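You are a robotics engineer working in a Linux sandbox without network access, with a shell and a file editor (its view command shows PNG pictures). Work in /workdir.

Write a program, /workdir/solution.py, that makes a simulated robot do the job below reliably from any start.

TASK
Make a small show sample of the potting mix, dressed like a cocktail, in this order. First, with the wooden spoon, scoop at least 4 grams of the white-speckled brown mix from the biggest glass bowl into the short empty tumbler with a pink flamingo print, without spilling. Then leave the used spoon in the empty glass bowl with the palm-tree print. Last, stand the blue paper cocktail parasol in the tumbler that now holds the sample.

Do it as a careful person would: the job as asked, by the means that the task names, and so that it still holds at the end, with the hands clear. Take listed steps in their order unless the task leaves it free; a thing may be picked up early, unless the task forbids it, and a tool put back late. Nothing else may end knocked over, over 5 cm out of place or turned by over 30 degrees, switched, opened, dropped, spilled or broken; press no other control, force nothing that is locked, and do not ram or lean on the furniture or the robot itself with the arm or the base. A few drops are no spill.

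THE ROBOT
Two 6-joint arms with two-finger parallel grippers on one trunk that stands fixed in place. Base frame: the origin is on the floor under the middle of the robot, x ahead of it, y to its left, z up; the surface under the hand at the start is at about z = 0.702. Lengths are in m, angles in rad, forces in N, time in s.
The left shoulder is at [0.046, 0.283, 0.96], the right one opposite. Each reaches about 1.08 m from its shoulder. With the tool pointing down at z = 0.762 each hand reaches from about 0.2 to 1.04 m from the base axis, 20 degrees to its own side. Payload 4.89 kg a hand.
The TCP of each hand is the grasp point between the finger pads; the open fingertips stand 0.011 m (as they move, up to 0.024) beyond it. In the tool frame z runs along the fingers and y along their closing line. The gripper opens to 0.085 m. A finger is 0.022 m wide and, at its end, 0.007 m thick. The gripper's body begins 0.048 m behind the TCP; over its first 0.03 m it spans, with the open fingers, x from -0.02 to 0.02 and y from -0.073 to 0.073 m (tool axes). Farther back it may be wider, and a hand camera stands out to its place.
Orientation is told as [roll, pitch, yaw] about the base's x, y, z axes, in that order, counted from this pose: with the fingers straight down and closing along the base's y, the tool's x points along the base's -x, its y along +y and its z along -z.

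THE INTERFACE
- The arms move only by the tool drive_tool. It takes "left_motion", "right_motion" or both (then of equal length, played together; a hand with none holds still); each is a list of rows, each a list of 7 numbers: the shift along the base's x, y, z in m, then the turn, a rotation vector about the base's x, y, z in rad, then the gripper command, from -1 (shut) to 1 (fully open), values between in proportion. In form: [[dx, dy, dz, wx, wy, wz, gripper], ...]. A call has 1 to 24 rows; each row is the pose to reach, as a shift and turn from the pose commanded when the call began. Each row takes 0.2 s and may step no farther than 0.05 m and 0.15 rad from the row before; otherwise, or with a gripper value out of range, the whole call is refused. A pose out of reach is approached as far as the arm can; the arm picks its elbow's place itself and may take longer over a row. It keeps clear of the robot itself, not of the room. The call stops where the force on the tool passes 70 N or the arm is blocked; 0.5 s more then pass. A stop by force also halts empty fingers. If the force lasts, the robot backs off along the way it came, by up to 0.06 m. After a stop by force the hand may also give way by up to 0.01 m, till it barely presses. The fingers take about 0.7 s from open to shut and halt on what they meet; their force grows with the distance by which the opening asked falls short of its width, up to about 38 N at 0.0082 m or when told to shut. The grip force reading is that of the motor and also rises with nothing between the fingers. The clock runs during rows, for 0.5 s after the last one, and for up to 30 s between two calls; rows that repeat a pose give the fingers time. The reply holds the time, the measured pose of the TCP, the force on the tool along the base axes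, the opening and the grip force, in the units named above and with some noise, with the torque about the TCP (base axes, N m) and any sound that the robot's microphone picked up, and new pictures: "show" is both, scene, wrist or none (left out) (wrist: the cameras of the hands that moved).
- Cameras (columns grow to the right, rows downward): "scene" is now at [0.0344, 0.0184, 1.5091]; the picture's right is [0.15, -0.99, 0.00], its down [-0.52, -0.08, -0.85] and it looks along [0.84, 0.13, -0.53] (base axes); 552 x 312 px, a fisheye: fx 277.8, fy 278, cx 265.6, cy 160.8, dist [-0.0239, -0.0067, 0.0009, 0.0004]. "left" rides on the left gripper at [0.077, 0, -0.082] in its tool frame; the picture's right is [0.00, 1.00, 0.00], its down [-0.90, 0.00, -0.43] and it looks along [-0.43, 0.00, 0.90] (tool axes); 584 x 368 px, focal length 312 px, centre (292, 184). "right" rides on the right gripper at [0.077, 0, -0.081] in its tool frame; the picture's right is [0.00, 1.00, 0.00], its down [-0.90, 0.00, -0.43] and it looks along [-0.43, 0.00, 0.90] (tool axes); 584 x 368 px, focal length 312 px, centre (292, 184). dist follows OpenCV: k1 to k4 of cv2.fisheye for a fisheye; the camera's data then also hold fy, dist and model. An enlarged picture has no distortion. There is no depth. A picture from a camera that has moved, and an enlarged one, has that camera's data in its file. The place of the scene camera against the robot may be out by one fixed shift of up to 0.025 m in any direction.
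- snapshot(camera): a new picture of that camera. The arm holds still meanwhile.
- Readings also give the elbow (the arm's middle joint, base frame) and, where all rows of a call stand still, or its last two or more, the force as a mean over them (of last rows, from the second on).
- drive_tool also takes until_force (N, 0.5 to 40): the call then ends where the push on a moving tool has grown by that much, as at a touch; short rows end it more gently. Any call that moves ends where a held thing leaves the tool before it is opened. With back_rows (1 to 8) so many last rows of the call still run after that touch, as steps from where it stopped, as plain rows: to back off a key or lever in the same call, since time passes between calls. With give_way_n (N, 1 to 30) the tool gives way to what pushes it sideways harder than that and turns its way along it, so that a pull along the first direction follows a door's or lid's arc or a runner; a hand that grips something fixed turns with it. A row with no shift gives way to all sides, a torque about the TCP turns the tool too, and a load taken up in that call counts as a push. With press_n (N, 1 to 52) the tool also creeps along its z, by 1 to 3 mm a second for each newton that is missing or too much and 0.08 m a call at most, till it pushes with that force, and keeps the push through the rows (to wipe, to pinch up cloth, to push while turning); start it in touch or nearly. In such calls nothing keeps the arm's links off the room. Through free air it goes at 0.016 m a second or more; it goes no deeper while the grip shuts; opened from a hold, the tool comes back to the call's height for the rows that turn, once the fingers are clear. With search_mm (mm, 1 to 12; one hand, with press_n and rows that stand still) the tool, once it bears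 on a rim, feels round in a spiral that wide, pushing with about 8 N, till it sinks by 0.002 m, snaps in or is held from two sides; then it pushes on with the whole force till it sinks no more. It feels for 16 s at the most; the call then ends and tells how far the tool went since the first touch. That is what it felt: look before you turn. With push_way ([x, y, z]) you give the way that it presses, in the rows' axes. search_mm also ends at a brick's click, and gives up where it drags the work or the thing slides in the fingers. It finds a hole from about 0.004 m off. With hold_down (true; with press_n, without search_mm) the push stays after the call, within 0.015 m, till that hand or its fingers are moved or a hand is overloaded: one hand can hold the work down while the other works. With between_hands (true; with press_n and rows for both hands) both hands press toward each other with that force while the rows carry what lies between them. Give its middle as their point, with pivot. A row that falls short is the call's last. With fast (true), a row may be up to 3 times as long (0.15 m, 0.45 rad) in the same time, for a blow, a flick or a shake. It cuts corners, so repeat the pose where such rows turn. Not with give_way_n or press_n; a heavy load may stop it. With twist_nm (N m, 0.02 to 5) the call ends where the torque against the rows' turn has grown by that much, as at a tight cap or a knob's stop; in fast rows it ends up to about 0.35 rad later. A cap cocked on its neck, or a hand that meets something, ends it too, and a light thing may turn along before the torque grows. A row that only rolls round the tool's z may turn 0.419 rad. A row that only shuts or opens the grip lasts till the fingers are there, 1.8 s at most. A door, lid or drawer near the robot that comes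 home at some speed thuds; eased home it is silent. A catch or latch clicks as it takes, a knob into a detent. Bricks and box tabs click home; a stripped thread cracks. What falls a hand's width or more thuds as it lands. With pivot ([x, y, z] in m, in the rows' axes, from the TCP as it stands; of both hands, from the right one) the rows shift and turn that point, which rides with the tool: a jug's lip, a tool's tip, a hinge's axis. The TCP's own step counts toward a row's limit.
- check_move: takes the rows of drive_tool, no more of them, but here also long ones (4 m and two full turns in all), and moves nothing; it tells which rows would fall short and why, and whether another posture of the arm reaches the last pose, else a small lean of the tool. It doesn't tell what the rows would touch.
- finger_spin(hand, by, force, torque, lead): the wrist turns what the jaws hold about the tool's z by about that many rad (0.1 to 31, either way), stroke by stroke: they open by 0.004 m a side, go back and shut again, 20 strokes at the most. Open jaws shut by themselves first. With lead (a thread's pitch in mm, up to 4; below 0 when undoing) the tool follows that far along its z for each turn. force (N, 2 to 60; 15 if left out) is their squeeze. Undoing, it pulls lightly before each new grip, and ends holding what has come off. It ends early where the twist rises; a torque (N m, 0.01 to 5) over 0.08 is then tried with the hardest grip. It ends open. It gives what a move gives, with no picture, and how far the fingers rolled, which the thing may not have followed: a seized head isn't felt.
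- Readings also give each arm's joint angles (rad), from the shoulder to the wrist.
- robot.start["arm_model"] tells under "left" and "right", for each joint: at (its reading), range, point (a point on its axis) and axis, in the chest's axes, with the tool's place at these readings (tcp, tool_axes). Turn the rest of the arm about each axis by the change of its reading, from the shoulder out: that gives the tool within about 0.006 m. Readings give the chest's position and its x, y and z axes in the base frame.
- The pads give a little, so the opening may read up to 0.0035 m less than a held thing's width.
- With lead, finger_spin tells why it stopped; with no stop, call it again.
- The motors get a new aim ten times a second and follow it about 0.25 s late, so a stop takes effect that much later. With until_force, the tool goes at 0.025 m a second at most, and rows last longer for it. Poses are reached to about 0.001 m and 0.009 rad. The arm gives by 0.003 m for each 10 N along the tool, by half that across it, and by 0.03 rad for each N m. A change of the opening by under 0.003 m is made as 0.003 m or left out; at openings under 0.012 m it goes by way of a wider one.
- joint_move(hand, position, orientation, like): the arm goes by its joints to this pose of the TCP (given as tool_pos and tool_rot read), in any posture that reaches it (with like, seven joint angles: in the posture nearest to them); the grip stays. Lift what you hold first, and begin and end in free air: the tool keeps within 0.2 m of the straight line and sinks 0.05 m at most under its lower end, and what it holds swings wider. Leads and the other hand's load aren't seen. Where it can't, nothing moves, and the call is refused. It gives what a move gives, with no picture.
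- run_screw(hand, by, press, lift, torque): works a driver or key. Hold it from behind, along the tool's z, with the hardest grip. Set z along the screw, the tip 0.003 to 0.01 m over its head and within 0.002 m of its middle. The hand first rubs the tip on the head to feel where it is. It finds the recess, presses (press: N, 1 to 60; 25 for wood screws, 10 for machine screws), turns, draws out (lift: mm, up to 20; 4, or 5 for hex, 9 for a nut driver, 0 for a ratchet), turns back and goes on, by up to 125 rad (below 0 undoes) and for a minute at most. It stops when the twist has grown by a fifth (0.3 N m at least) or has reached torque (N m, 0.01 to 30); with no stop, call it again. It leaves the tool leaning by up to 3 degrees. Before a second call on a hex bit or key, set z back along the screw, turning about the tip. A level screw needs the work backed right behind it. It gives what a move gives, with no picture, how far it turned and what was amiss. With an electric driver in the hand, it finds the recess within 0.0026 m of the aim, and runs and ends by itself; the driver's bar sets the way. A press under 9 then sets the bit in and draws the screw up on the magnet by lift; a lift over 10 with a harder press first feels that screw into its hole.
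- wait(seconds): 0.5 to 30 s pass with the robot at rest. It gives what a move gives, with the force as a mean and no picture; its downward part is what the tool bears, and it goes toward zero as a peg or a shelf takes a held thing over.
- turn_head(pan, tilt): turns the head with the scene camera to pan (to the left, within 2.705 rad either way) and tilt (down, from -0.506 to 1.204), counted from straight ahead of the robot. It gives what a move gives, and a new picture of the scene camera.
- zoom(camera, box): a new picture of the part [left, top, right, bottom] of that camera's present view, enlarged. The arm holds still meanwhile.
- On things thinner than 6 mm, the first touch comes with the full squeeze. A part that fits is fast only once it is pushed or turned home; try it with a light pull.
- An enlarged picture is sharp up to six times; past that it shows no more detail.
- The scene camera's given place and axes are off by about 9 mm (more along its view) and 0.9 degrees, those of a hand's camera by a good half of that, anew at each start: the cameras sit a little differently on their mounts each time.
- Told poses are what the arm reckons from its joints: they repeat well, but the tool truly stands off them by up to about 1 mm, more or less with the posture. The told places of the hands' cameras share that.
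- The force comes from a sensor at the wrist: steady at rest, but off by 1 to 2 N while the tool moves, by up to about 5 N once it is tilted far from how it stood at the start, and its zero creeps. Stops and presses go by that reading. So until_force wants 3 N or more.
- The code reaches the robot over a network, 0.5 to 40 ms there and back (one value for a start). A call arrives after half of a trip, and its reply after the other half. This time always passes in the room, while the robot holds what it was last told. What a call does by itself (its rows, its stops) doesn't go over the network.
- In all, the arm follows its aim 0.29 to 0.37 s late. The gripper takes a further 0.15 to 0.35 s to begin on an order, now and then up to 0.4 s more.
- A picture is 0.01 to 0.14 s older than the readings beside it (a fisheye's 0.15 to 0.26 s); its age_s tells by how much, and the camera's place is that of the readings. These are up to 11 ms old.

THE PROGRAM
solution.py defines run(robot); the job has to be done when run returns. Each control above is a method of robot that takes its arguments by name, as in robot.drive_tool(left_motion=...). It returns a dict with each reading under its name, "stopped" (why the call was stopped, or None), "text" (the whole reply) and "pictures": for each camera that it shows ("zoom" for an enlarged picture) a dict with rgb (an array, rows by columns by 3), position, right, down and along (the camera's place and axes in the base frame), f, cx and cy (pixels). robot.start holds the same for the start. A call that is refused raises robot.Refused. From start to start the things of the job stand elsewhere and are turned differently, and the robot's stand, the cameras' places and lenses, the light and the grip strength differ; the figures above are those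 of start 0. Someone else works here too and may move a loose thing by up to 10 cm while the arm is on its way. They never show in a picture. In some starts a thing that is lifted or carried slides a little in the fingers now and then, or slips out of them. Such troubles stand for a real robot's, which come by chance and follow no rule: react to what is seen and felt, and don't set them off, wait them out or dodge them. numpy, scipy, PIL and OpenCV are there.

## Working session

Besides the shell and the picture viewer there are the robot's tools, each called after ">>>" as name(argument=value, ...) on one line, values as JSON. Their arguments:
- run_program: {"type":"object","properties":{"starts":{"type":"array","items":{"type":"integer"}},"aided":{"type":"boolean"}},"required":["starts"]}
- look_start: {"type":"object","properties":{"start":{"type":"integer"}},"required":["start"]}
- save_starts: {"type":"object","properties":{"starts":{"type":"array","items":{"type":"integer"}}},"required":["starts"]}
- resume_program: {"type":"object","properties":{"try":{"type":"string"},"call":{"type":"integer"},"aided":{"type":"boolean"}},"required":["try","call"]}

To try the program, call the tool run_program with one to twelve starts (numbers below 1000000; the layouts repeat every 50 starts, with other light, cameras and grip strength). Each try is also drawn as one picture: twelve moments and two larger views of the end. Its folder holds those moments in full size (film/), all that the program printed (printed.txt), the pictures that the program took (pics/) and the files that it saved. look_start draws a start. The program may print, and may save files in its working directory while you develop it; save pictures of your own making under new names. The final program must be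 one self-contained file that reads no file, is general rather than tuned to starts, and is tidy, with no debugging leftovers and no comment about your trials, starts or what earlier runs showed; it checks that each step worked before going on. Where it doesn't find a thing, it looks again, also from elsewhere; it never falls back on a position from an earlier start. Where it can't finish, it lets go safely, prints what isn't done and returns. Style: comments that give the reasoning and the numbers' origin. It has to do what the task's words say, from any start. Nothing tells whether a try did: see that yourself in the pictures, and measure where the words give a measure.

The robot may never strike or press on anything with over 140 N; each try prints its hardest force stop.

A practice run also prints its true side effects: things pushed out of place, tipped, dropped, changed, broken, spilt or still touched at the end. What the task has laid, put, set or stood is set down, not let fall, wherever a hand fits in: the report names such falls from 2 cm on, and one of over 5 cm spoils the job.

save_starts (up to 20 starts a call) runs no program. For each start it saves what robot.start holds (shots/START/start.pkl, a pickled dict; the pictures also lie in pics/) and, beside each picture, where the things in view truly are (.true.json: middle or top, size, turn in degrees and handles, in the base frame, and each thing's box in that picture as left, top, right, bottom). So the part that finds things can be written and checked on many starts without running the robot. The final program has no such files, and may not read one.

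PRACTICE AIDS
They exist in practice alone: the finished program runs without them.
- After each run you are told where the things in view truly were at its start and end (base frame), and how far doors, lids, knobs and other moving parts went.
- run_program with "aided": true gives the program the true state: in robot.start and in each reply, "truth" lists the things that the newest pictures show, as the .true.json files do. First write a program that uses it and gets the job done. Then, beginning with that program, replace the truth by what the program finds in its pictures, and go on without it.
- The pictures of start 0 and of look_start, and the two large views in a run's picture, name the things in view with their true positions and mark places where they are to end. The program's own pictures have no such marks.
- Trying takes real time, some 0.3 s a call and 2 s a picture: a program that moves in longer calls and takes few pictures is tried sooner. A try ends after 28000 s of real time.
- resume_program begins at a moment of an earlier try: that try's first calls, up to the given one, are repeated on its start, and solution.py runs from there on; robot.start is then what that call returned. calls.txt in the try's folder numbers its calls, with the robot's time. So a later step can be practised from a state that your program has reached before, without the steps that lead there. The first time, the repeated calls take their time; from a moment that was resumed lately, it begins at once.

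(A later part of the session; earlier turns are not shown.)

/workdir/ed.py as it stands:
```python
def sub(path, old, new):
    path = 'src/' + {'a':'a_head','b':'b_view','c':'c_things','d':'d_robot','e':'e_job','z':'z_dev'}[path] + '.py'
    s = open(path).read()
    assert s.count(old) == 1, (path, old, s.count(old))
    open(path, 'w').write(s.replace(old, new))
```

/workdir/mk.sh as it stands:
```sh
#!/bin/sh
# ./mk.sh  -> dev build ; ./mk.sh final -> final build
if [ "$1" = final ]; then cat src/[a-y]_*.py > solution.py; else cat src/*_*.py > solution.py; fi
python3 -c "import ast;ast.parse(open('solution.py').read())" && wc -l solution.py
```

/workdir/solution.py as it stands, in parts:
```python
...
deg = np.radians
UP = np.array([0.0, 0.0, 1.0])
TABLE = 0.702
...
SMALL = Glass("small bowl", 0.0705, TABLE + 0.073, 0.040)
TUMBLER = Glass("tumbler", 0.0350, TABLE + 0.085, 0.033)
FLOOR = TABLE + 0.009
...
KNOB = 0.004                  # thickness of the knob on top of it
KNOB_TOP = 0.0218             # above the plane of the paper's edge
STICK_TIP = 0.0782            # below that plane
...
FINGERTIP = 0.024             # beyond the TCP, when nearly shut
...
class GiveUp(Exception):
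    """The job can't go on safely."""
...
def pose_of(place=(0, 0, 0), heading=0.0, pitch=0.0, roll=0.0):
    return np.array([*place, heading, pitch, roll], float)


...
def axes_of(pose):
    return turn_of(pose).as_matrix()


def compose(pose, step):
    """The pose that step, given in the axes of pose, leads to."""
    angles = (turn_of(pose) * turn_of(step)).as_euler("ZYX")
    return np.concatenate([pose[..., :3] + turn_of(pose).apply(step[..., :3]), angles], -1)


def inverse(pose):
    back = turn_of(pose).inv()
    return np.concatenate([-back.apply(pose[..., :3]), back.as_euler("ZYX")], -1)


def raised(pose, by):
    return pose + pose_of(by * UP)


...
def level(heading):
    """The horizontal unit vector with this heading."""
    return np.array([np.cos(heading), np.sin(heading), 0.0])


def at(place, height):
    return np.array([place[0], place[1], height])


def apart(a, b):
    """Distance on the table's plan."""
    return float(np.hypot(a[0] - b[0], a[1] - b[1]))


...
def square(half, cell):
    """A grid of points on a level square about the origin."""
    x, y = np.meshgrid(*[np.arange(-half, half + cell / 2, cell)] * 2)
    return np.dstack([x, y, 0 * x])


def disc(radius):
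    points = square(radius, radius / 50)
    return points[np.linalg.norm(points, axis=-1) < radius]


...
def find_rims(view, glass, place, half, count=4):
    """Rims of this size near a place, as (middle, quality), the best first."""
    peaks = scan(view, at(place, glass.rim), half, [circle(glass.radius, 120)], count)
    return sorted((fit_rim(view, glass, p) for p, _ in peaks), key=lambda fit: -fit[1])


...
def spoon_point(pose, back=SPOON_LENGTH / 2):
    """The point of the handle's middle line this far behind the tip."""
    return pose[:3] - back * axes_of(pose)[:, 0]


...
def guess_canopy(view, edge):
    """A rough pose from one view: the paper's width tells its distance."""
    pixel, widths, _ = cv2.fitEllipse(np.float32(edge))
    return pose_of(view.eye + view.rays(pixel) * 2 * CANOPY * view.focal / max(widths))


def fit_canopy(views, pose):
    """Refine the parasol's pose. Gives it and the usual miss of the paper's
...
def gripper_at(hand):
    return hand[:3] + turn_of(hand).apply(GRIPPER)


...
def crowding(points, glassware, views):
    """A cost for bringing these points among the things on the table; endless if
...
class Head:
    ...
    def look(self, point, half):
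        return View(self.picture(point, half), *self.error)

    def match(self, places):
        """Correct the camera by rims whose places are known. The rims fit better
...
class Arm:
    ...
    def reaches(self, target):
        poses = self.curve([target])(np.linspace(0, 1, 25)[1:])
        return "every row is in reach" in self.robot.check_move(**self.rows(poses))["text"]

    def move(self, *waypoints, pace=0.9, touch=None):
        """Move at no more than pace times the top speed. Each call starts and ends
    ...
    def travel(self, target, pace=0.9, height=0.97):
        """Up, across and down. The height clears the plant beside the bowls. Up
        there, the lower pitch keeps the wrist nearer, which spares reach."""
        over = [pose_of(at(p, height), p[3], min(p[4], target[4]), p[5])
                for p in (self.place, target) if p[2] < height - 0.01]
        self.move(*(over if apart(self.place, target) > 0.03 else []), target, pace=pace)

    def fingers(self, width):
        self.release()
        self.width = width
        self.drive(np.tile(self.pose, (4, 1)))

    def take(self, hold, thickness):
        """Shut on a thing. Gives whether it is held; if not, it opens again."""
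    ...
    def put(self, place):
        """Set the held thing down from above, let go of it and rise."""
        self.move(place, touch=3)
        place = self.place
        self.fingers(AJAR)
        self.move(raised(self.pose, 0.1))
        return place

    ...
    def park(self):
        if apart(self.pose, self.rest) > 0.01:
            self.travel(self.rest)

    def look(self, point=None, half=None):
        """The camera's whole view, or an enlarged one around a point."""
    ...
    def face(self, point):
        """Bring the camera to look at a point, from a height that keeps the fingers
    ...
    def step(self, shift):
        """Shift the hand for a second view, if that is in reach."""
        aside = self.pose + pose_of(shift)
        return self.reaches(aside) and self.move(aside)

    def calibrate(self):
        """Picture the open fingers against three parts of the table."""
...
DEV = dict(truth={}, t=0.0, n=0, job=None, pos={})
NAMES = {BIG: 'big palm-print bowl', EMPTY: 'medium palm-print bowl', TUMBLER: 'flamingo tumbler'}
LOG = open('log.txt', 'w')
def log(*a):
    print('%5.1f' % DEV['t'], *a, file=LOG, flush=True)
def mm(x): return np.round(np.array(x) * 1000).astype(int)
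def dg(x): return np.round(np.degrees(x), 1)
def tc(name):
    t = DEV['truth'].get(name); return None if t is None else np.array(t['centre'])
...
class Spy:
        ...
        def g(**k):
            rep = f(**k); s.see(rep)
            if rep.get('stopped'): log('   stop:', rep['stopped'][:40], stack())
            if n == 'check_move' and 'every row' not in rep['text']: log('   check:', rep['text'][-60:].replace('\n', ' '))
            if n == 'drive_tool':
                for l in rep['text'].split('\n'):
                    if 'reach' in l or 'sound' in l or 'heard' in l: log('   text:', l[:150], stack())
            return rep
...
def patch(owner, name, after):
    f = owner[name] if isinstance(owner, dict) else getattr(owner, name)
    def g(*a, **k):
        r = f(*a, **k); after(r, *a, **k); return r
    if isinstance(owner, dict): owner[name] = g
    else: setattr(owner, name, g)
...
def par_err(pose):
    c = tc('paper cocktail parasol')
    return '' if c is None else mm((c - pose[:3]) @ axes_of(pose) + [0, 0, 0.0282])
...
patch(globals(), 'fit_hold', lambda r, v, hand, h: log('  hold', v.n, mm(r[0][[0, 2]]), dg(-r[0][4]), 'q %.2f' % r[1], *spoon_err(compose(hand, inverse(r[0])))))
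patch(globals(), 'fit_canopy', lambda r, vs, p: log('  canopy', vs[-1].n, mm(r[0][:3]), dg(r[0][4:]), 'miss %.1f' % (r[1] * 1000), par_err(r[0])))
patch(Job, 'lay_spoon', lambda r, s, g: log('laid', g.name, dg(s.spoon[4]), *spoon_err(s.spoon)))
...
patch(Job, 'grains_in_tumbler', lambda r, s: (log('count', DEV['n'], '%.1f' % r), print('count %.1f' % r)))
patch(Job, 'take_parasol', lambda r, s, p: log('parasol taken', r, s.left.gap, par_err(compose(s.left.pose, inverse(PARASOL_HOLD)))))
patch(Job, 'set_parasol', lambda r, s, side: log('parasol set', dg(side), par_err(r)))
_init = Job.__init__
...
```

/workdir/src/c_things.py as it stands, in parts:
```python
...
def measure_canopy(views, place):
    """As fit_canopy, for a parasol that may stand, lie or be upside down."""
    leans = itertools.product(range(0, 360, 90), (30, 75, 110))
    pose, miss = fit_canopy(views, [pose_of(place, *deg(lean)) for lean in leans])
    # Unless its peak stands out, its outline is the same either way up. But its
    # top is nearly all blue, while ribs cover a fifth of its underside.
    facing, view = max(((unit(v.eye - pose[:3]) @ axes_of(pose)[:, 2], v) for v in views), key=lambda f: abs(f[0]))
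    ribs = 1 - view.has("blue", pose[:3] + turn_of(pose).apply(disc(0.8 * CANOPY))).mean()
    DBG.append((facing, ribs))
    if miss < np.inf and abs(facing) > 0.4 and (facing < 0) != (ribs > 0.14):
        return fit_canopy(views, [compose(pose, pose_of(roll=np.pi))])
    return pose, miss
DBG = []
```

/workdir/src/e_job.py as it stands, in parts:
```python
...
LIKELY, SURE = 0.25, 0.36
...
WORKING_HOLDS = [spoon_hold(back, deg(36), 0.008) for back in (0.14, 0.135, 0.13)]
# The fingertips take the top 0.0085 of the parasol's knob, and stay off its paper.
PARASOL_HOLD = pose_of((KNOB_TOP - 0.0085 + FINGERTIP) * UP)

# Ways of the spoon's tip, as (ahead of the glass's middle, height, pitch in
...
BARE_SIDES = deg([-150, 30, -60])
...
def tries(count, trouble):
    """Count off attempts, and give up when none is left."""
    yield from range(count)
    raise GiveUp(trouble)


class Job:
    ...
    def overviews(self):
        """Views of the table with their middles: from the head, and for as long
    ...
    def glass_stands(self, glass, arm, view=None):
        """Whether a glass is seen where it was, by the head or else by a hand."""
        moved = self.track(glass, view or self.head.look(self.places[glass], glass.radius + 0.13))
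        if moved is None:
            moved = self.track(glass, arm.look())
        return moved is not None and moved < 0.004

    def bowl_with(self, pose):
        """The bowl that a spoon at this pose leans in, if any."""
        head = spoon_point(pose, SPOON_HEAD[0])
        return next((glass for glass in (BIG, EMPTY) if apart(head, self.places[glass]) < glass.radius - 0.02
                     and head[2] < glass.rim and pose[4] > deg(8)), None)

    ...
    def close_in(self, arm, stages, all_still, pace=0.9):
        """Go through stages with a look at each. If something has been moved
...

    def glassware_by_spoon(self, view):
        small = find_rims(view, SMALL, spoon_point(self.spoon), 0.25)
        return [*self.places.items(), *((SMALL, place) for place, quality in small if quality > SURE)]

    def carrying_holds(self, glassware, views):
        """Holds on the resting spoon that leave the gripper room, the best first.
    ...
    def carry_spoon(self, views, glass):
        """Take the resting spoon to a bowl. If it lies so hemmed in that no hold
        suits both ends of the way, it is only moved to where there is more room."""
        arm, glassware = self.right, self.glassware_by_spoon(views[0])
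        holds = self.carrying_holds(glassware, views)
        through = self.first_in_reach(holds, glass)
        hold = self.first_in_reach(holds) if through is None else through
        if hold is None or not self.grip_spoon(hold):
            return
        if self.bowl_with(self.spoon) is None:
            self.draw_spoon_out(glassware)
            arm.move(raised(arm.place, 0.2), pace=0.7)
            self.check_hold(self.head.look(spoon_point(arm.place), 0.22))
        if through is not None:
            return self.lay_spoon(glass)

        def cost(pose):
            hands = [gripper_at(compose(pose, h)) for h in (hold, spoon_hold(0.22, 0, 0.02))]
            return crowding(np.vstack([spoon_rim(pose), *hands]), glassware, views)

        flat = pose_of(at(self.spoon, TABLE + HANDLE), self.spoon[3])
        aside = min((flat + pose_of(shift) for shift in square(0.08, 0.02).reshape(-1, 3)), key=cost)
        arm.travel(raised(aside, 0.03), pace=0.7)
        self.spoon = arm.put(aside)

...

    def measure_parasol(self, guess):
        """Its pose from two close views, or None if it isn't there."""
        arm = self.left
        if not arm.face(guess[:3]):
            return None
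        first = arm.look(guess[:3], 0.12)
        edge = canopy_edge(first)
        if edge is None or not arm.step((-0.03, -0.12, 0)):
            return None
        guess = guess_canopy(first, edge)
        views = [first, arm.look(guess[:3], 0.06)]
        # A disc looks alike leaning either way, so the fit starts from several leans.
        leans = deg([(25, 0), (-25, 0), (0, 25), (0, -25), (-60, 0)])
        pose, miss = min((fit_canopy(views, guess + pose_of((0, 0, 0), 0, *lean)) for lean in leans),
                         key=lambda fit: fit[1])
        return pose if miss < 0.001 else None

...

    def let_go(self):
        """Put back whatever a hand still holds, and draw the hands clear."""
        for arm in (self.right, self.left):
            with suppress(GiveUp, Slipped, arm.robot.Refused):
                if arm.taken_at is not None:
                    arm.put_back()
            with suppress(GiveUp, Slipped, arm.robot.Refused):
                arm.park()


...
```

```bash
cd /workdir && python3 - <<'EOF'
from ed import sub
sub('c','''    # top is nearly all blue, while ribs cover a fifth of its underside.''','''    # top is nine tenths blue, while the ribs cover over a third of its underside.''')
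sub('c','''    DBG.append((facing, ribs))
''','')
sub('c','(ribs > 0.14)','(ribs > 0.22)')
sub('c','''    return pose, miss
DBG = []
''','''    return pose, miss


def tilt_of(pose):
    return np.arccos(np.clip(axes_of(pose)[2, 2], -1, 1))


def parasol_hold(height, lean, corner=0.0):
    """The hand's pose in the parasol's axes: its fingers lean this far from the
    stick, and their tips meet it at this height, corner off their middle."""
    return compose(pose_of(height * UP, pitch=lean), pose_of((-np.sign(lean) * corner, 0, FINGERTIP)))
''')
sub('e','''# The fingertips take the top 0.0085 of the parasol's knob, and stay off its paper.
PARASOL_HOLD = pose_of((KNOB_TOP - 0.0085 + FINGERTIP) * UP)
''','''# The fingertips take the top 0.0085 of the parasol's knob, and stay off its paper:
# straight on if it stands, and with their corners if it lies. Where the knob is
# out of reach, they reach 0.008 past the stick, 0.025 from its tip.
STANDING_HOLDS = [parasol_hold(KNOB_TOP - 0.0085, 0)]
LYING_HOLDS = [parasol_hold(KNOB_TOP - 0.0085, lean, 0.011) for lean in deg([-45, 45])]
STICK_HOLDS = [compose(parasol_hold(0.025 - STICK_TIP, lean), pose_of(-0.008 * UP))
               for lean in deg([-130, -115, -90, 90, 115, 130])]
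''')
s=open('src/e_job.py').read()
a=s.index('    def measure_parasol(self'); b=s.index('    def let_go(self):')
s=s[:a]+'''    def measure_parasol(self, place):
        """Its pose from two close views, or None if it isn't there."""
        arm = self.left
        if not arm.face(place):
            return None
        first = arm.look(place, 0.12)
        place = guess_canopy(first)
        if place is None or not arm.step((-0.03, -0.12, 0)):
            return None
        pose, miss = measure_canopy([first, arm.look(place, 0.065)], place)
        return pose if miss < 0.001 else None

    def find_parasol(self, *last_seen):
        for place in itertools.chain(last_seen, (guess_canopy(view) for view, _ in self.overviews())):
            pose = None if place is None else self.measure_parasol(place)
            if pose is not None:
                return pose
        raise GiveUp("the parasol is nowhere to be seen")

    def easiest_hold(self, pose, holds, view=None):
        """Of these holds on a parasol at this pose, turned any way about its stick, the
        one in reach that has the hand most upright, ahead and on its own side.
        With a view, it also keeps the gripper off the things in it."""
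        arm = self.left
        glassware = view and self.glassware_near(pose, view)

        def cost(hold):
            hand = compose(pose, hold)
            points = gripper_at(hand)
            if points[:, 2].min() < TABLE + 0.001:
                return np.inf
            wrist = compose(hand, pose_of(0.25 * UP))
            return (2 * tilt_of(hand) + 0.2 * abs(hand[3]) + 2 * apart(wrist, arm.rest)
                    + (crowding(points, glassware, [view]) if view else 0))

        turned = [compose(pose_of(heading=turn), hold) for hold in holds for turn in deg(range(0, 360, 15))]
        free = [hold for hold in sorted(turned, key=cost)[:20] if cost(hold) < np.inf]
        return next((hold for hold in free
                     if all(arm.reaches(raised(compose(pose, hold), up)) for up in (0.1, 0))), None)

    def take_parasol(self, pose):
        """Gives the hand's hold on it, or None if it wasn't caught."""
        arm, views = self.left, []
        tilt = tilt_of(pose)
        stands = tilt < deg(45)
        view = None if stands else arm.look()
        choices = [STANDING_HOLDS] if stands else [LYING_HOLDS] * int(tilt < deg(100)) + [STICK_HOLDS]
        hold = next((h for h in (self.easiest_hold(pose, holds, view) for holds in choices) if h is not None), None)
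        if hold is None:
            return None

        def still():
            """The looks on the way in also measure it anew, and better. The fingers
            may hide much of a fallen one."""
            nonlocal pose
            view = arm.look(pose[:3], 0.055)
            seen, miss = fit_canopy([view], [pose])
            if miss > 0.001:
                return not stands
            if np.linalg.norm(seen[:3] - pose[:3]) > (0.006 if views else 0.015):
                return False
            views.append(view)
            pose, _ = fit_canopy(views, [seen])
            return True

        def short_of_grip(by):
            return compose(compose(pose, hold), pose_of(by * UP))

        arm.width = 0.02
        if not self.close_in(arm, map(short_of_grip, (0.11, 0.06, 0.02)), still):
            return None
        arm.move(short_of_grip(0), touch=3)
        taken = arm.take(pose_of(), KNOB)
        # Out of a glass it is drawn along its stick.
        arm.move(short_of_grip(0.115) if stands else raised(arm.pose, 0.115), pace=0.6)
        return hold if taken else None

    def lay_parasol(self, hold):
        """Held by its stick, it is laid on its side on bare table, which frees its knob."""
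        arm = self.left
        middle = at(self.places[TUMBLER], TABLE) + (0.03, 0.17, 0)
        view = self.head.look(middle, 0.2)
        spot = min(middle + square(0.06, 0.02).reshape(-1, 3),
                   key=lambda spot: crowding(spot + disc(0.08), self.places.items(), [view]))
        # Its ribs touch the table, and its tip is 0.01 over it.
        pose = pose_of(spot + 0.035 * UP, deg(-90), deg(78))
        hold = self.easiest_hold(pose, [hold], view)
        if hold is None:
            raise GiveUp("no room to lay the parasol down")
        arm.travel(raised(compose(pose, hold), 0.06))
        arm.put(compose(pose, hold))
        return pose

    def set_parasol(self, hold, side):
        """So little mix can't hold it up, and let go in the middle it would swing
        far over. So its tip is set near the wall, and its stick against the rim."""
        arm = self.left

        def upright(tip_height):
            return pose_of(at(self.places[TUMBLER], tip_height + STICK_TIP))

        hold = self.easiest_hold(upright(FLOOR), [hold])
        if hold is None:
            raise GiveUp("the tumbler is out of reach")
        for _ in tries(6, "the tumbler doesn't stay in sight and in place"):
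            stages = [compose(upright(TUMBLER.rim + up), hold) for up in (0.06, 0.012)]
            if self.close_in(arm, stages, lambda: self.glass_stands(TUMBLER, arm)):
                break
        arm.move(compose(upright(FLOOR + 0.035), hold))
        tip = at(self.places[TUMBLER], FLOOR + 0.001) + 0.020 * level(side)
        pose = compose(pose_of(tip, 0, deg(7) * np.cos(side), -deg(7) * np.sin(side)), pose_of(STICK_TIP * UP))
        arm.put(compose(pose, hold))
        return pose

    def in_tumbler(self, pose):
        tip = compose(pose, pose_of(-STICK_TIP * UP))
        self.glass_stands(TUMBLER, self.left)
        return apart(tip, self.places[TUMBLER]) < TUMBLER.radius + 0.005 and tip[2] < TUMBLER.rim - 0.03

    def stand_parasol(self):
        pose, settings = self.find_parasol(), 0
        for _ in tries(10, "the parasol doesn't come to stand in the tumbler"):
            was_set = False
            with suppress(Slipped):
                hold = self.take_parasol(pose)
                if hold is not None and hold[2] < 0:
                    pose = self.lay_parasol(hold)
                elif hold is not None:
                    pose, was_set = self.set_parasol(hold, BARE_SIDES[settings % 3]), True
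                    settings += 1
            pose = self.find_parasol(pose[:3])
            # If it has slid along the rim into a deep lean, another side is tried.
            if was_set and self.in_tumbler(pose) and (tilt_of(pose) < deg(20) or settings >= 3):
                self.left.park()
                return

'''+s[b:]
open('src/e_job.py','w').write(s)
sub('e','''    def glassware_by_spoon(self, view):
        small = find_rims(view, SMALL, spoon_point(self.spoon), 0.25)
        return [*self.places.items(), *((SMALL, place) for place, quality in small if quality > SURE)]

''','')
sub('e','''    def bowl_with(self, pose):''','''    def glassware_near(self, place, view):
        """The task's glasses and any small bowls, as (glass, middle)."""
        small = [(SMALL, middle) for middle, quality in find_rims(view, SMALL, place, 0.25) if quality > SURE]
        return [*self.places.items(), *small]

    def bowl_with(self, pose):''')
sub('e',"self.glassware_by_spoon(views[0])","self.glassware_near(spoon_point(self.spoon), views[0])")
sub('z',"""patch(globals(), 'fit_canopy', lambda r, vs, p: log('  canopy', vs[-1].n, mm(r[0][:3]), dg(r[0][4:]), 'miss %.1f' % (r[1] * 1000), par_err(r[0])))""",
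"""patch(globals(), 'fit_canopy', lambda r, vs, p: log('  canopy', vs[-1].n, len(vs), mm(r[0][:3]), dg(tilt_of(r[0])), DEV['truth'].get('paper cocktail parasol', {}).get('tilt'), 'miss %.1f' % (r[1] * 1000), par_err(r[0])))
patch(Job, 'easiest_hold', lambda r, s, p, h, v=None: log('  easiest', len(h), r if r is None else (mm(r[:3]), dg(compose(p, r)[3:]))))""")
sub('z',"log('parasol taken', r, s.left.gap, par_err(compose(s.left.pose, inverse(PARASOL_HOLD))))","log('parasol taken', r is not None, s.left.gap, '' if r is None else par_err(compose(s.left.pose, inverse(r))))")
sub('z',"lambda r, s, side: log('parasol set'","lambda r, s, h, side: log('parasol set'")
EOF
cat > exp_rec.py <<'EOF'

def run(robot):
    spy = Spy(robot)
    pics = {s: spy.snapshot(camera=s)['pictures'][s] for s in ('left', 'right')}
    spy.start = dict(robot.start, pictures=pics)
    j = Job(spy); arm = j.left
    try:
        arm.park(); arm.calibrate()
        j.head.look(np.array([0.6, -0.05, 0.75]), 0.4)
        j.places = {g: at(tc(n), g.rim) for g, n in NAMES.items()}; j.head.match(j.places)
        j.stand_parasol(); print('ok', DEV['truth']['paper cocktail parasol'])
        for D in DROPS:
            hold = j.take_parasol(j.find_parasol())
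            with suppress(Slipped): arm.travel(pose_of(D[:3], *deg(D[3:])))
            arm.fingers(0.03); arm.park(); j.head.look(at(D, 0.75), 0.3); t = DEV['truth']['paper cocktail parasol']; log('DROPPED', t); print('dropped', t['centre'], t['tilt'])
            j.stand_parasol(); print('ok', DEV['truth']['paper cocktail parasol']['tilt'])
    except Exception: traceback.print_exc(file=LOG); print(traceback.format_exc()[-300:])
EOF
./mk.sh; cat exp_rec.py >> solution.py; echo "DROPS=[]" >> solution.py
```

```text
1406 solution.py
```

>>> resume_program(try="033_start18", call=160, aided=true)

```text
start 18: the program ran to its end; ended at 248 s after 36 calls; force stops 0; side effects: parasol is still touched; picture: runs/036_start18/film.png
truly, at the start (base frame, m): wooden spoon middle [0.545, -0.165, 0.71], turned 88.0 degrees; big palm-print bowl middle [0.9, -0.106, 0.758], turned -90.0 degrees; flamingo tumbler middle [0.331, -0.028, 0.745], turned 107.0 degrees; medium palm-print bowl middle [0.675, -0.175, 0.742], turned -85.0 degrees; paper cocktail parasol middle [0.921, 0.119, 0.83], turned -85.0 degrees; flour scoop middle [0.565, 0.13, 0.723], turned -86.0 degrees; small flamingo bowl middle [0.71, 0.195, 0.738], turned -35.0 degrees; small nursery pot middle [0.595, -0.42, 0.744], turned -90.0 degrees; plain glass tumbler middle [0.615, 0.325, 0.745], turned -20.0 degrees; potted climbing plant middle [0.79, -0.37, 0.815], turned -90.0 degrees; small palm-print bowl middle [0.725, 0.025, 0.738], turned -70.0 degrees; palm-print tumbler middle [0.74, 0.335, 0.745], turned 0.0 degrees
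truly, at the end (base frame, m): wooden spoon middle [0.602, -0.196, 0.788], turned 14.0 degrees; big palm-print bowl middle [0.9, -0.106, 0.758], turned -90.0 degrees; flamingo tumbler middle [0.331, -0.028, 0.745], turned 107.0 degrees; medium palm-print bowl middle [0.675, -0.175, 0.742], turned -85.0 degrees; paper cocktail parasol middle [0.505, 0.036, 0.861], turned -152.0 degrees; flour scoop middle [0.565, 0.13, 0.723], turned -86.0 degrees; small palm-print bowl middle [0.725, 0.025, 0.738], turned -70.0 degrees; left table drawer middle [0.455, 0.007, 0.597], slid to 0.0 (shut 0.0, open 0.3); small flamingo bowl middle [0.71, 0.195, 0.738], turned -35.0 degrees; plain glass tumbler middle [0.615, 0.325, 0.745], turned -20.0 degrees; small nursery pot middle [0.595, -0.42, 0.744], turned -90.0 degrees
truly, parts that move: left table drawer slides from 0 (shut) to 300 (open) mm: 0 at the start, 0 to 0 on the way, 0 at the end
solution.py:807: UserWarning: Gimbal lock detected. Setting third angle to zero since it is not possible to uniquely determine all angles.
  STICK_HOLDS = [compose(parasol_hold(0.025 - STICK_TIP, lean), pose_of(-0.008 * UP))
<frozen runpy>:88: UserWarning: Gimbal lock detected. Setting third angle to zero since it is not possible to uniquely determine all angles.
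solution.py:1366: UserWarning: Gimbal lock detected. Setting third angle to zero since it is not possible to uniquely determine all angles.
  r = f(*a, **k); after(r, *a, **k); return r
', DEV['truth']['paper cocktail parasol'])
    ~~~~~~~~~~~~~~~^^
  File "solution.py", line 1293, in stand_parasol
    pose = self.lay_parasol(hold)
  File "solution.py", line 1255, in lay_parasol
    raise GiveUp("no room to lay the parasol down")
<run_path>.GiveUp: no room to lay the parasol down
```

```bash
cd /workdir && cut -c1-150 runs/036_start18/log.txt | head -70
```

```text
229.3 mount left [0 5 0] 0.2
229.3 head True [-19   4  26] ('big bowl', [900, -106], array([0, 0])) ('empty bowl', [675, -175], array([0, 0])) ('tumbler', [331, -28], array([0, 0]
235.6   canopy 5 2 [514  48 712] 145.9 148 miss 0.2 [-7  0 -8]
235.6   easiest 6 (array([-12,  -3, -63]), array([65.6, 16.5, -8.1]))
240.9   canopy 7 1 [515  50 715] 145.9 148 miss 0.2 [-3  1 -6]
240.9   canopy 7 1 [515  50 715] 145.9 148 miss 0.2 [-3  1 -6]
242.0   canopy 8 1 [515  50 715] 145.9 148 miss 0.2 [-4  1 -6]
242.0   canopy 8 2 [515  50 713] 148.2 148 miss 0.1 [-3  1 -8]
243.1   canopy 9 1 [514  50 713] 148.2 148 miss 0.5 [-2  0 -8]
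243.1   canopy 9 3 [515  50 713] 148.4 148 miss 0.2 [-3  1 -8]
248.3 parasol taken True 0.004 [-3 -1 -9]
248.3   easiest 1 None
Traceback (most recent call last):
  File "solution.py", line 1417, in run
    j.stand_parasol(); print('ok', DEV['truth']['paper cocktail parasol'])
    ~~~~~~~~~~~~~~~^^
  File "solution.py", line 1293, in stand_parasol
    pose = self.lay_parasol(hold)
  File "solution.py", line 1255, in lay_parasol
    raise GiveUp("no room to lay the parasol down")
<run_path>.GiveUp: no room to lay the parasol down
```

```bash
cd /workdir && ls && wc -l src/*.py && cat src/a_head.py src/b_view.py
```

```text
base.py
ed.py
ex1.py
ex10.py
ex10h.py
ex11.py
ex12.py
ex13.py
ex14.py
ex2.py
ex3.py
ex4.py
ex5.py
ex6.py
ex7.py
ex8.py
ex8h.py
ex9.py
exp_drop.py
exp_par.py
exp_rec.py
final_v1.py
kin.py
lib.py
loads.py
mk.sh
mont.py
pics
rep.py
runs
shots
solution.py
src
src_bak1
src_bak2
start0
t.py
t2.py
t3.py
tab.py
view
  148 src/a_head.py
  163 src/b_view.py
  232 src/c_things.py
  245 src/d_robot.py
  538 src/e_job.py
   80 src/z_dev.py
 1406 total
"""Scoop a sample of potting mix into the flamingo tumbler, leave the spoon in
the empty palm-tree bowl, and stand the paper parasol in the tumbler.

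The right hand works the spoon and the left hand the parasol. Things are found
by fitting their outlines to pictures. A hand camera measures them first; the
head camera is then matched to those measurements and watches the work, since
things may be moved meanwhile and held things may slide or slip.

Lengths are in m and angles in rad. Sizes of things were measured in
pictures; sizes of the gripper come from the robot's description.
"""
import itertools
from collections import namedtuple
from contextlib import suppress
from functools import cached_property

import cv2
import numpy as np
from scipy.interpolate import PchipInterpolator
from scipy.optimize import least_squares
from scipy.spatial.transform import Rotation

deg = np.radians
UP = np.array([0.0, 0.0, 1.0])
TABLE = 0.702

# Glassware: the radius of the rim's middle line, the rim's height, and the
# radius of the floor, which lies 0.009 above the table in all of them.
Glass = namedtuple("Glass", "name radius rim floor")
BIG = Glass("big bowl", 0.1120, TABLE + 0.113, 0.060)
EMPTY = Glass("empty bowl", 0.0835, TABLE + 0.081, 0.048)
SMALL = Glass("small bowl", 0.0705, TABLE + 0.073, 0.040)
TUMBLER = Glass("tumbler", 0.0350, TABLE + 0.085, 0.033)
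FLOOR = TABLE + 0.009
MIX = TABLE + 0.063           # the surface of the mix in the big bowl
GRAIN = 0.011                 # a grain's diameter

SPOON_LENGTH = 0.299
SPOON_HEAD = (0.0425, 0.024)  # half axes of its oval head
NECK = 0.13                   # from the tip, enough to take in head and neck
HANDLE = 0.006                # half the handle's thickness

CANOPY = 0.0316               # radius of the parasol's paper
KNOB = 0.004                  # thickness of the knob on top of it
KNOB_TOP = 0.0218             # above the plane of the paper's edge
APEX = 0.013                  # the paper's peak, above that plane
STICK_TIP = 0.0782            # below that plane

# A hand's axes: z runs up the fingers, y along their closing line, and x away
# from the camera. At zero angles they are the base's axes.
OPEN = 0.085
AJAR = 0.028                  # enough to pass over the spoon's handle
FINGERTIP = 0.024             # beyond the TCP, when nearly shut
CAMERA_AT = np.array([-0.077, 0.0, 0.082])
CAMERA_AXES = np.array([(0, 1, 0), (0.902, 0, 0.432), (0.432, 0, -0.902)]).T


class GiveUp(Exception):
    """The job can't go on safely."""


class Slipped(Exception):
    """The held thing has left the fingers."""


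# ---------------------------------------------------------------- geometry

# A pose is (x, y, z, heading, pitch, roll); a positive pitch dips its x axis.

def pose_of(place=(0, 0, 0), heading=0.0, pitch=0.0, roll=0.0):
    return np.array([*place, heading, pitch, roll], float)


def turn_of(pose):
    return Rotation.from_euler("ZYX", pose[..., 3:])


def axes_of(pose):
    return turn_of(pose).as_matrix()


def compose(pose, step):
    """The pose that step, given in the axes of pose, leads to."""
    angles = (turn_of(pose) * turn_of(step)).as_euler("ZYX")
    return np.concatenate([pose[..., :3] + turn_of(pose).apply(step[..., :3]), angles], -1)


def inverse(pose):
    back = turn_of(pose).inv()
    return np.concatenate([-back.apply(pose[..., :3]), back.as_euler("ZYX")], -1)


def raised(pose, by):
    return pose + pose_of(by * UP)


def unit(v):
    v = np.asarray(v, float)
    return v / np.linalg.norm(v, axis=-1, keepdims=True)


def level(heading):
    """The horizontal unit vector with this heading."""
    return np.array([np.cos(heading), np.sin(heading), 0.0])


def at(place, height):
    return np.array([place[0], place[1], height])


def apart(a, b):
    """Distance on the table's plan."""
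    return float(np.hypot(a[0] - b[0], a[1] - b[1]))


def circle(radius, count=72):
    """Points and tangents of a level circle about the origin."""
    angles = np.arange(count) * 2 * np.pi / count
    c, s = np.cos(angles), np.sin(angles)
    return radius * np.stack([c, s, 0 * c], -1), np.stack([-s, c, 0 * c], -1)


def square(half, cell):
    """A grid of points on a level square about the origin."""
    x, y = np.meshgrid(*[np.arange(-half, half + cell / 2, cell)] * 2)
    return np.dstack([x, y, 0 * x])


def disc(radius):
    points = square(radius, radius / 50)
    return points[np.linalg.norm(points, axis=-1) < radius]


def climb(score, start, steps, halvings=3):
    """Pattern search for the best score; score takes many guesses at once."""
    best, steps = np.array(start, float), np.array(steps, float)
    moves = np.array(list(itertools.product(*[(0, -1, 1) if s else (0,) for s in steps])))
    for _ in range(halvings + 1):
        for _ in range(8):
            scores = score(best + moves * steps)
            pick = int(np.argmax(scores))
            best = best + moves[pick] * steps
            if pick == 0:
                break
        steps = steps / 2
    return best, float(scores[pick])


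# ---------------------------------------------------------------- pictures

def blur(image, sigma):
    return cv2.GaussianBlur(image, (0, 0), sigma)


def lookup(image, pixels, outside=0.0):
    """Image values at pixel places; pixel centres lie at half numbers."""
    flat = np.float32(pixels).reshape(-1, 2) - 0.5
    padded = np.pad(flat, ((0, -len(flat) % 1024), (0, 0))).reshape(-1, 1024, 2)
    values = cv2.remap(image, padded, None, cv2.INTER_LINEAR,
                       borderMode=cv2.BORDER_CONSTANT, borderValue=(outside,) * 4)
    values = values.reshape((-1,) + image.shape[2:])[:len(flat)]
    return values.reshape(pixels.shape[:-1] + image.shape[2:])


def edge_field(rgb, scale):
    """Direction of the edges at a scale in pixels, as cos and sin of twice the
    gradient's angle. Glass shows dark or bright with the light, so polarity is
    dropped; steps under about 15 % (wood grain, noise) count for little."""
    sigma = max(0.7, 0.3 * scale)
    smooth = blur(np.log(rgb + 12.0), sigma)
    gy, gx = np.gradient(smooth * sigma, axis=(0, 1))
    xx, yy, xy = (gx * gx).mean(2), (gy * gy).mean(2), (gx * gy).mean(2)
    field = np.dstack([xx - yy, 2 * xy]) / (xx + yy + 0.045 ** 2)[..., None]
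    return blur(np.float32(field), max(0.6, 0.6 * scale))


class View:
    """A picture without distortion, with its camera's corrected place."""

    def __init__(self, picture, turn=np.eye(3), shift=0.0):
        self.rgb = np.float32(picture["rgb"])
        self.axes = turn @ np.array([picture[k] for k in ("right", "down", "along")]).T
        self.eye = np.array(picture["position"]) + shift
        self.focal = picture["f"]
        self.centre = np.array([picture["cx"], picture["cy"]])
        self.fields = {}

    def project(self, points):
        local = (points - self.eye) @ self.axes
        return self.centre + self.focal * local[..., :2] / np.maximum(local[..., 2:], 1e-3)

    def rays(self, pixels):
        flat = (np.asarray(pixels, float) - self.centre) / self.focal
        return unit(np.concatenate([flat, np.ones_like(flat[..., :1])], -1) @ self.axes.T)

    def on_plane(self, pixels, height):
        rays = self.rays(pixels)
        return self.eye + rays * (height - self.eye[2]) / np.minimum(rays[..., 2:], -1e-3)

    def pixels_per_m(self, point):
        return self.focal / max((point - self.eye) @ self.axes[:, 2], 0.02)

    def shows(self, points):
        pixels = self.project(points)
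        return np.all((pixels > 1) & (pixels < np.array(self.rgb.shape[1::-1]) - 1), -1)

    @cached_property
    def masks(self):
        """Pixels by colour, from log ratios that shadows don't change. Wood,
        glare and all, has red/green at 0.7 of green/blue; what its pixels show
        beyond that is the camera's colour cast, and is taken off."""
        r, g, b = np.moveaxis(np.log(blur(self.rgb, 0.7) + 8.0), -1, 0)
        rg, gb = r - g, g - b
        red = rg - 0.7 * gb
        red -= np.median(np.append(red[(abs(gb - 0.45) < 0.15) & (abs(red) < 0.15)], 0))
        masks = dict(wood=(abs(red) < 0.1) & (gb > 0.1),
                     brown=(red > 0.1) & (gb > 0.03),
                     pink=(red > 0.2) & (gb < 0.03),
                     green=(red < -0.25) & (gb > 0.15),
                     blue=(rg < -0.7) & (gb < -0.2),
                     white=(abs(rg) < 0.15) & (abs(gb) < 0.15) & (g > np.median(g) + 0.2))
        return {name: np.float32(mask) for name, mask in masks.items()}

    def has(self, colour, points):
        """For each point, whether the picture shows this colour at its place."""
        return lookup(self.masks[colour], self.project(points))

    def edges(self, points, tangents, scale):
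        """How well an edge runs along each tangent at each point, up to 1."""
        size = scale * self.pixels_per_m(points.reshape(-1, 3).mean(0))
        octave = round(2 * np.log2(max(size, 1.0))) / 2
        if octave not in self.fields:
            self.fields[octave] = edge_field(self.rgb, 2 ** octave)
        pixels = self.project(points)
        u, v = np.moveaxis(self.project(points + 1e-3 * tangents) - pixels, -1, 0)
        field = lookup(self.fields[octave], pixels)
        return (field[..., 0] * (v * v - u * u) - field[..., 1] * 2 * u * v) / (u * u + v * v + 1e-9)


def scan(view, middle, half, shapes, count):
    """Slide flat outlines (points, tangents) over a level plane. Gives the best
    separate matches as (place, index of the outline)."""
    cell = 0.002
    reach = int(max(np.abs(points[:, :2]).max() for points, _ in shapes) / cell) + 2
    grid = middle + square(half + reach * cell, cell)
    sigma = max(0.3, 0.4 * cell * view.pixels_per_m(middle))
    rgb = lookup(blur(view.rgb, sigma), view.project(grid))
    seen = cv2.erode(np.uint8(view.shows(grid)), np.ones((5, 5)))
    field = edge_field(rgb, 2.0) * seen[..., None]
    maps = []
    for points, tangents in shapes:
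        cols, rows = np.rint(points[:, :2] / cell).astype(int).T + reach
        u, v = tangents[:, 0], tangents[:, 1]
        total = 0.0
        for k, weight in enumerate((v * v - u * u, -2 * u * v)):
            kernel = np.zeros((2 * reach + 1,) * 2, np.float32)
            np.add.at(kernel, (rows, cols), weight / len(points))
            total = total + cv2.filter2D(field[..., k], -1, kernel)
        maps.append(total[reach:-reach, reach:-reach])
    best, which = np.max(maps, 0), np.argmax(maps, 0)
    rows, cols = np.nonzero(best == cv2.dilate(best, np.ones((13, 13))))
    order = np.argsort(-best[rows, cols])[:count]
    return [(grid[r + reach, c + reach], which[r, c]) for r, c in zip(rows[order], cols[order])]


def mount_error(pictures):
    """How a hand camera sits off its told place, as a pose in its own axes.
    The open fingers are the one thing in view whose place is known exactly.
    They are grey and the table is orange, so the most orange value of each
    pixel over several pictures leaves their silhouette."""
    rgb = np.float32([p["rgb"] for p in pictures])
    warm = ((rgb[..., 0] - rgb[..., 2]) / (rgb[..., 0] + rgb[..., 2] + 60)).max(0)
    warm = np.minimum(warm, np.median(warm))
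    # Three edges of each pad (0.022 wide, 0.007 thick, ending 0.011 beyond the
    # TCP, its corners rounded off by 0.001), each with its outward direction.
    edges = [((-0.010, 0.0440, -0.0098), (-0.010, 0.0490, -0.0098), (0, 0, -1)),
             ((-0.007, 0.0425, -0.011), (0.007, 0.0425, -0.011), (0, -1, 0)),
             ((0.011, 0.0425, -0.005), (0.011, 0.0425, 0.015), (0, -1, 0))]
    sides = [(1, 1, 1), (1, -1, 1)]
    points = np.vstack([np.linspace(a, b, 8) * s for a, b, _ in edges for s in sides])
    outward = np.vstack([np.tile(n, (8, 1)) * s for _, _, n in edges for s in sides])
    focal, centre = pictures[0]["f"], np.array([pictures[0]["cx"], pictures[0]["cy"]])

    def contrast(guesses, image, gap):
        def shade(hand_points):
            local = ((hand_points - CAMERA_AT) @ CAMERA_AXES - guesses[:, None, :3]) @ axes_of(guesses)
            return lookup(image, centre + focal * local[..., :2] / local[..., 2:]).mean(1)
        return shade(points + gap * outward) - shade(points - gap * outward)

    error = pose_of()
    for sigma, gap, roll in ((8, 0.003, 0), (3, 0.001, 0), (1.2, 0.0004, 0.004)):
        image = blur(warm, sigma)
        error, _ = climb(lambda g: contrast(g, image, gap), error, [gap, gap, gap, roll, 0, 0])
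    return error


def head_error(eye, seen, measured):
    """The (turn, shift) of the head camera that puts the seen points' rays
    through the measured points, and whether that explains them all."""
    def misfit(x):
        offsets = measured - eye - x[3:]
        rays = Rotation.from_rotvec(x[:3]).apply(unit(seen - eye))
        misses = offsets - rays * np.linalg.norm(offsets, axis=1, keepdims=True)
        # Each term in units of its usual size: 1 mm for a measurement, and the
        # robot's stated errors for the camera's axes and place.
        return np.r_[misses.ravel() / 0.001, x[:3] / deg(0.9), x[3:] / 0.017]

    fit = least_squares(misfit, np.zeros(6))
    return (Rotation.from_rotvec(fit.x[:3]).as_matrix(), fit.x[3:]), np.abs(fit.fun).max() < 3.5
```

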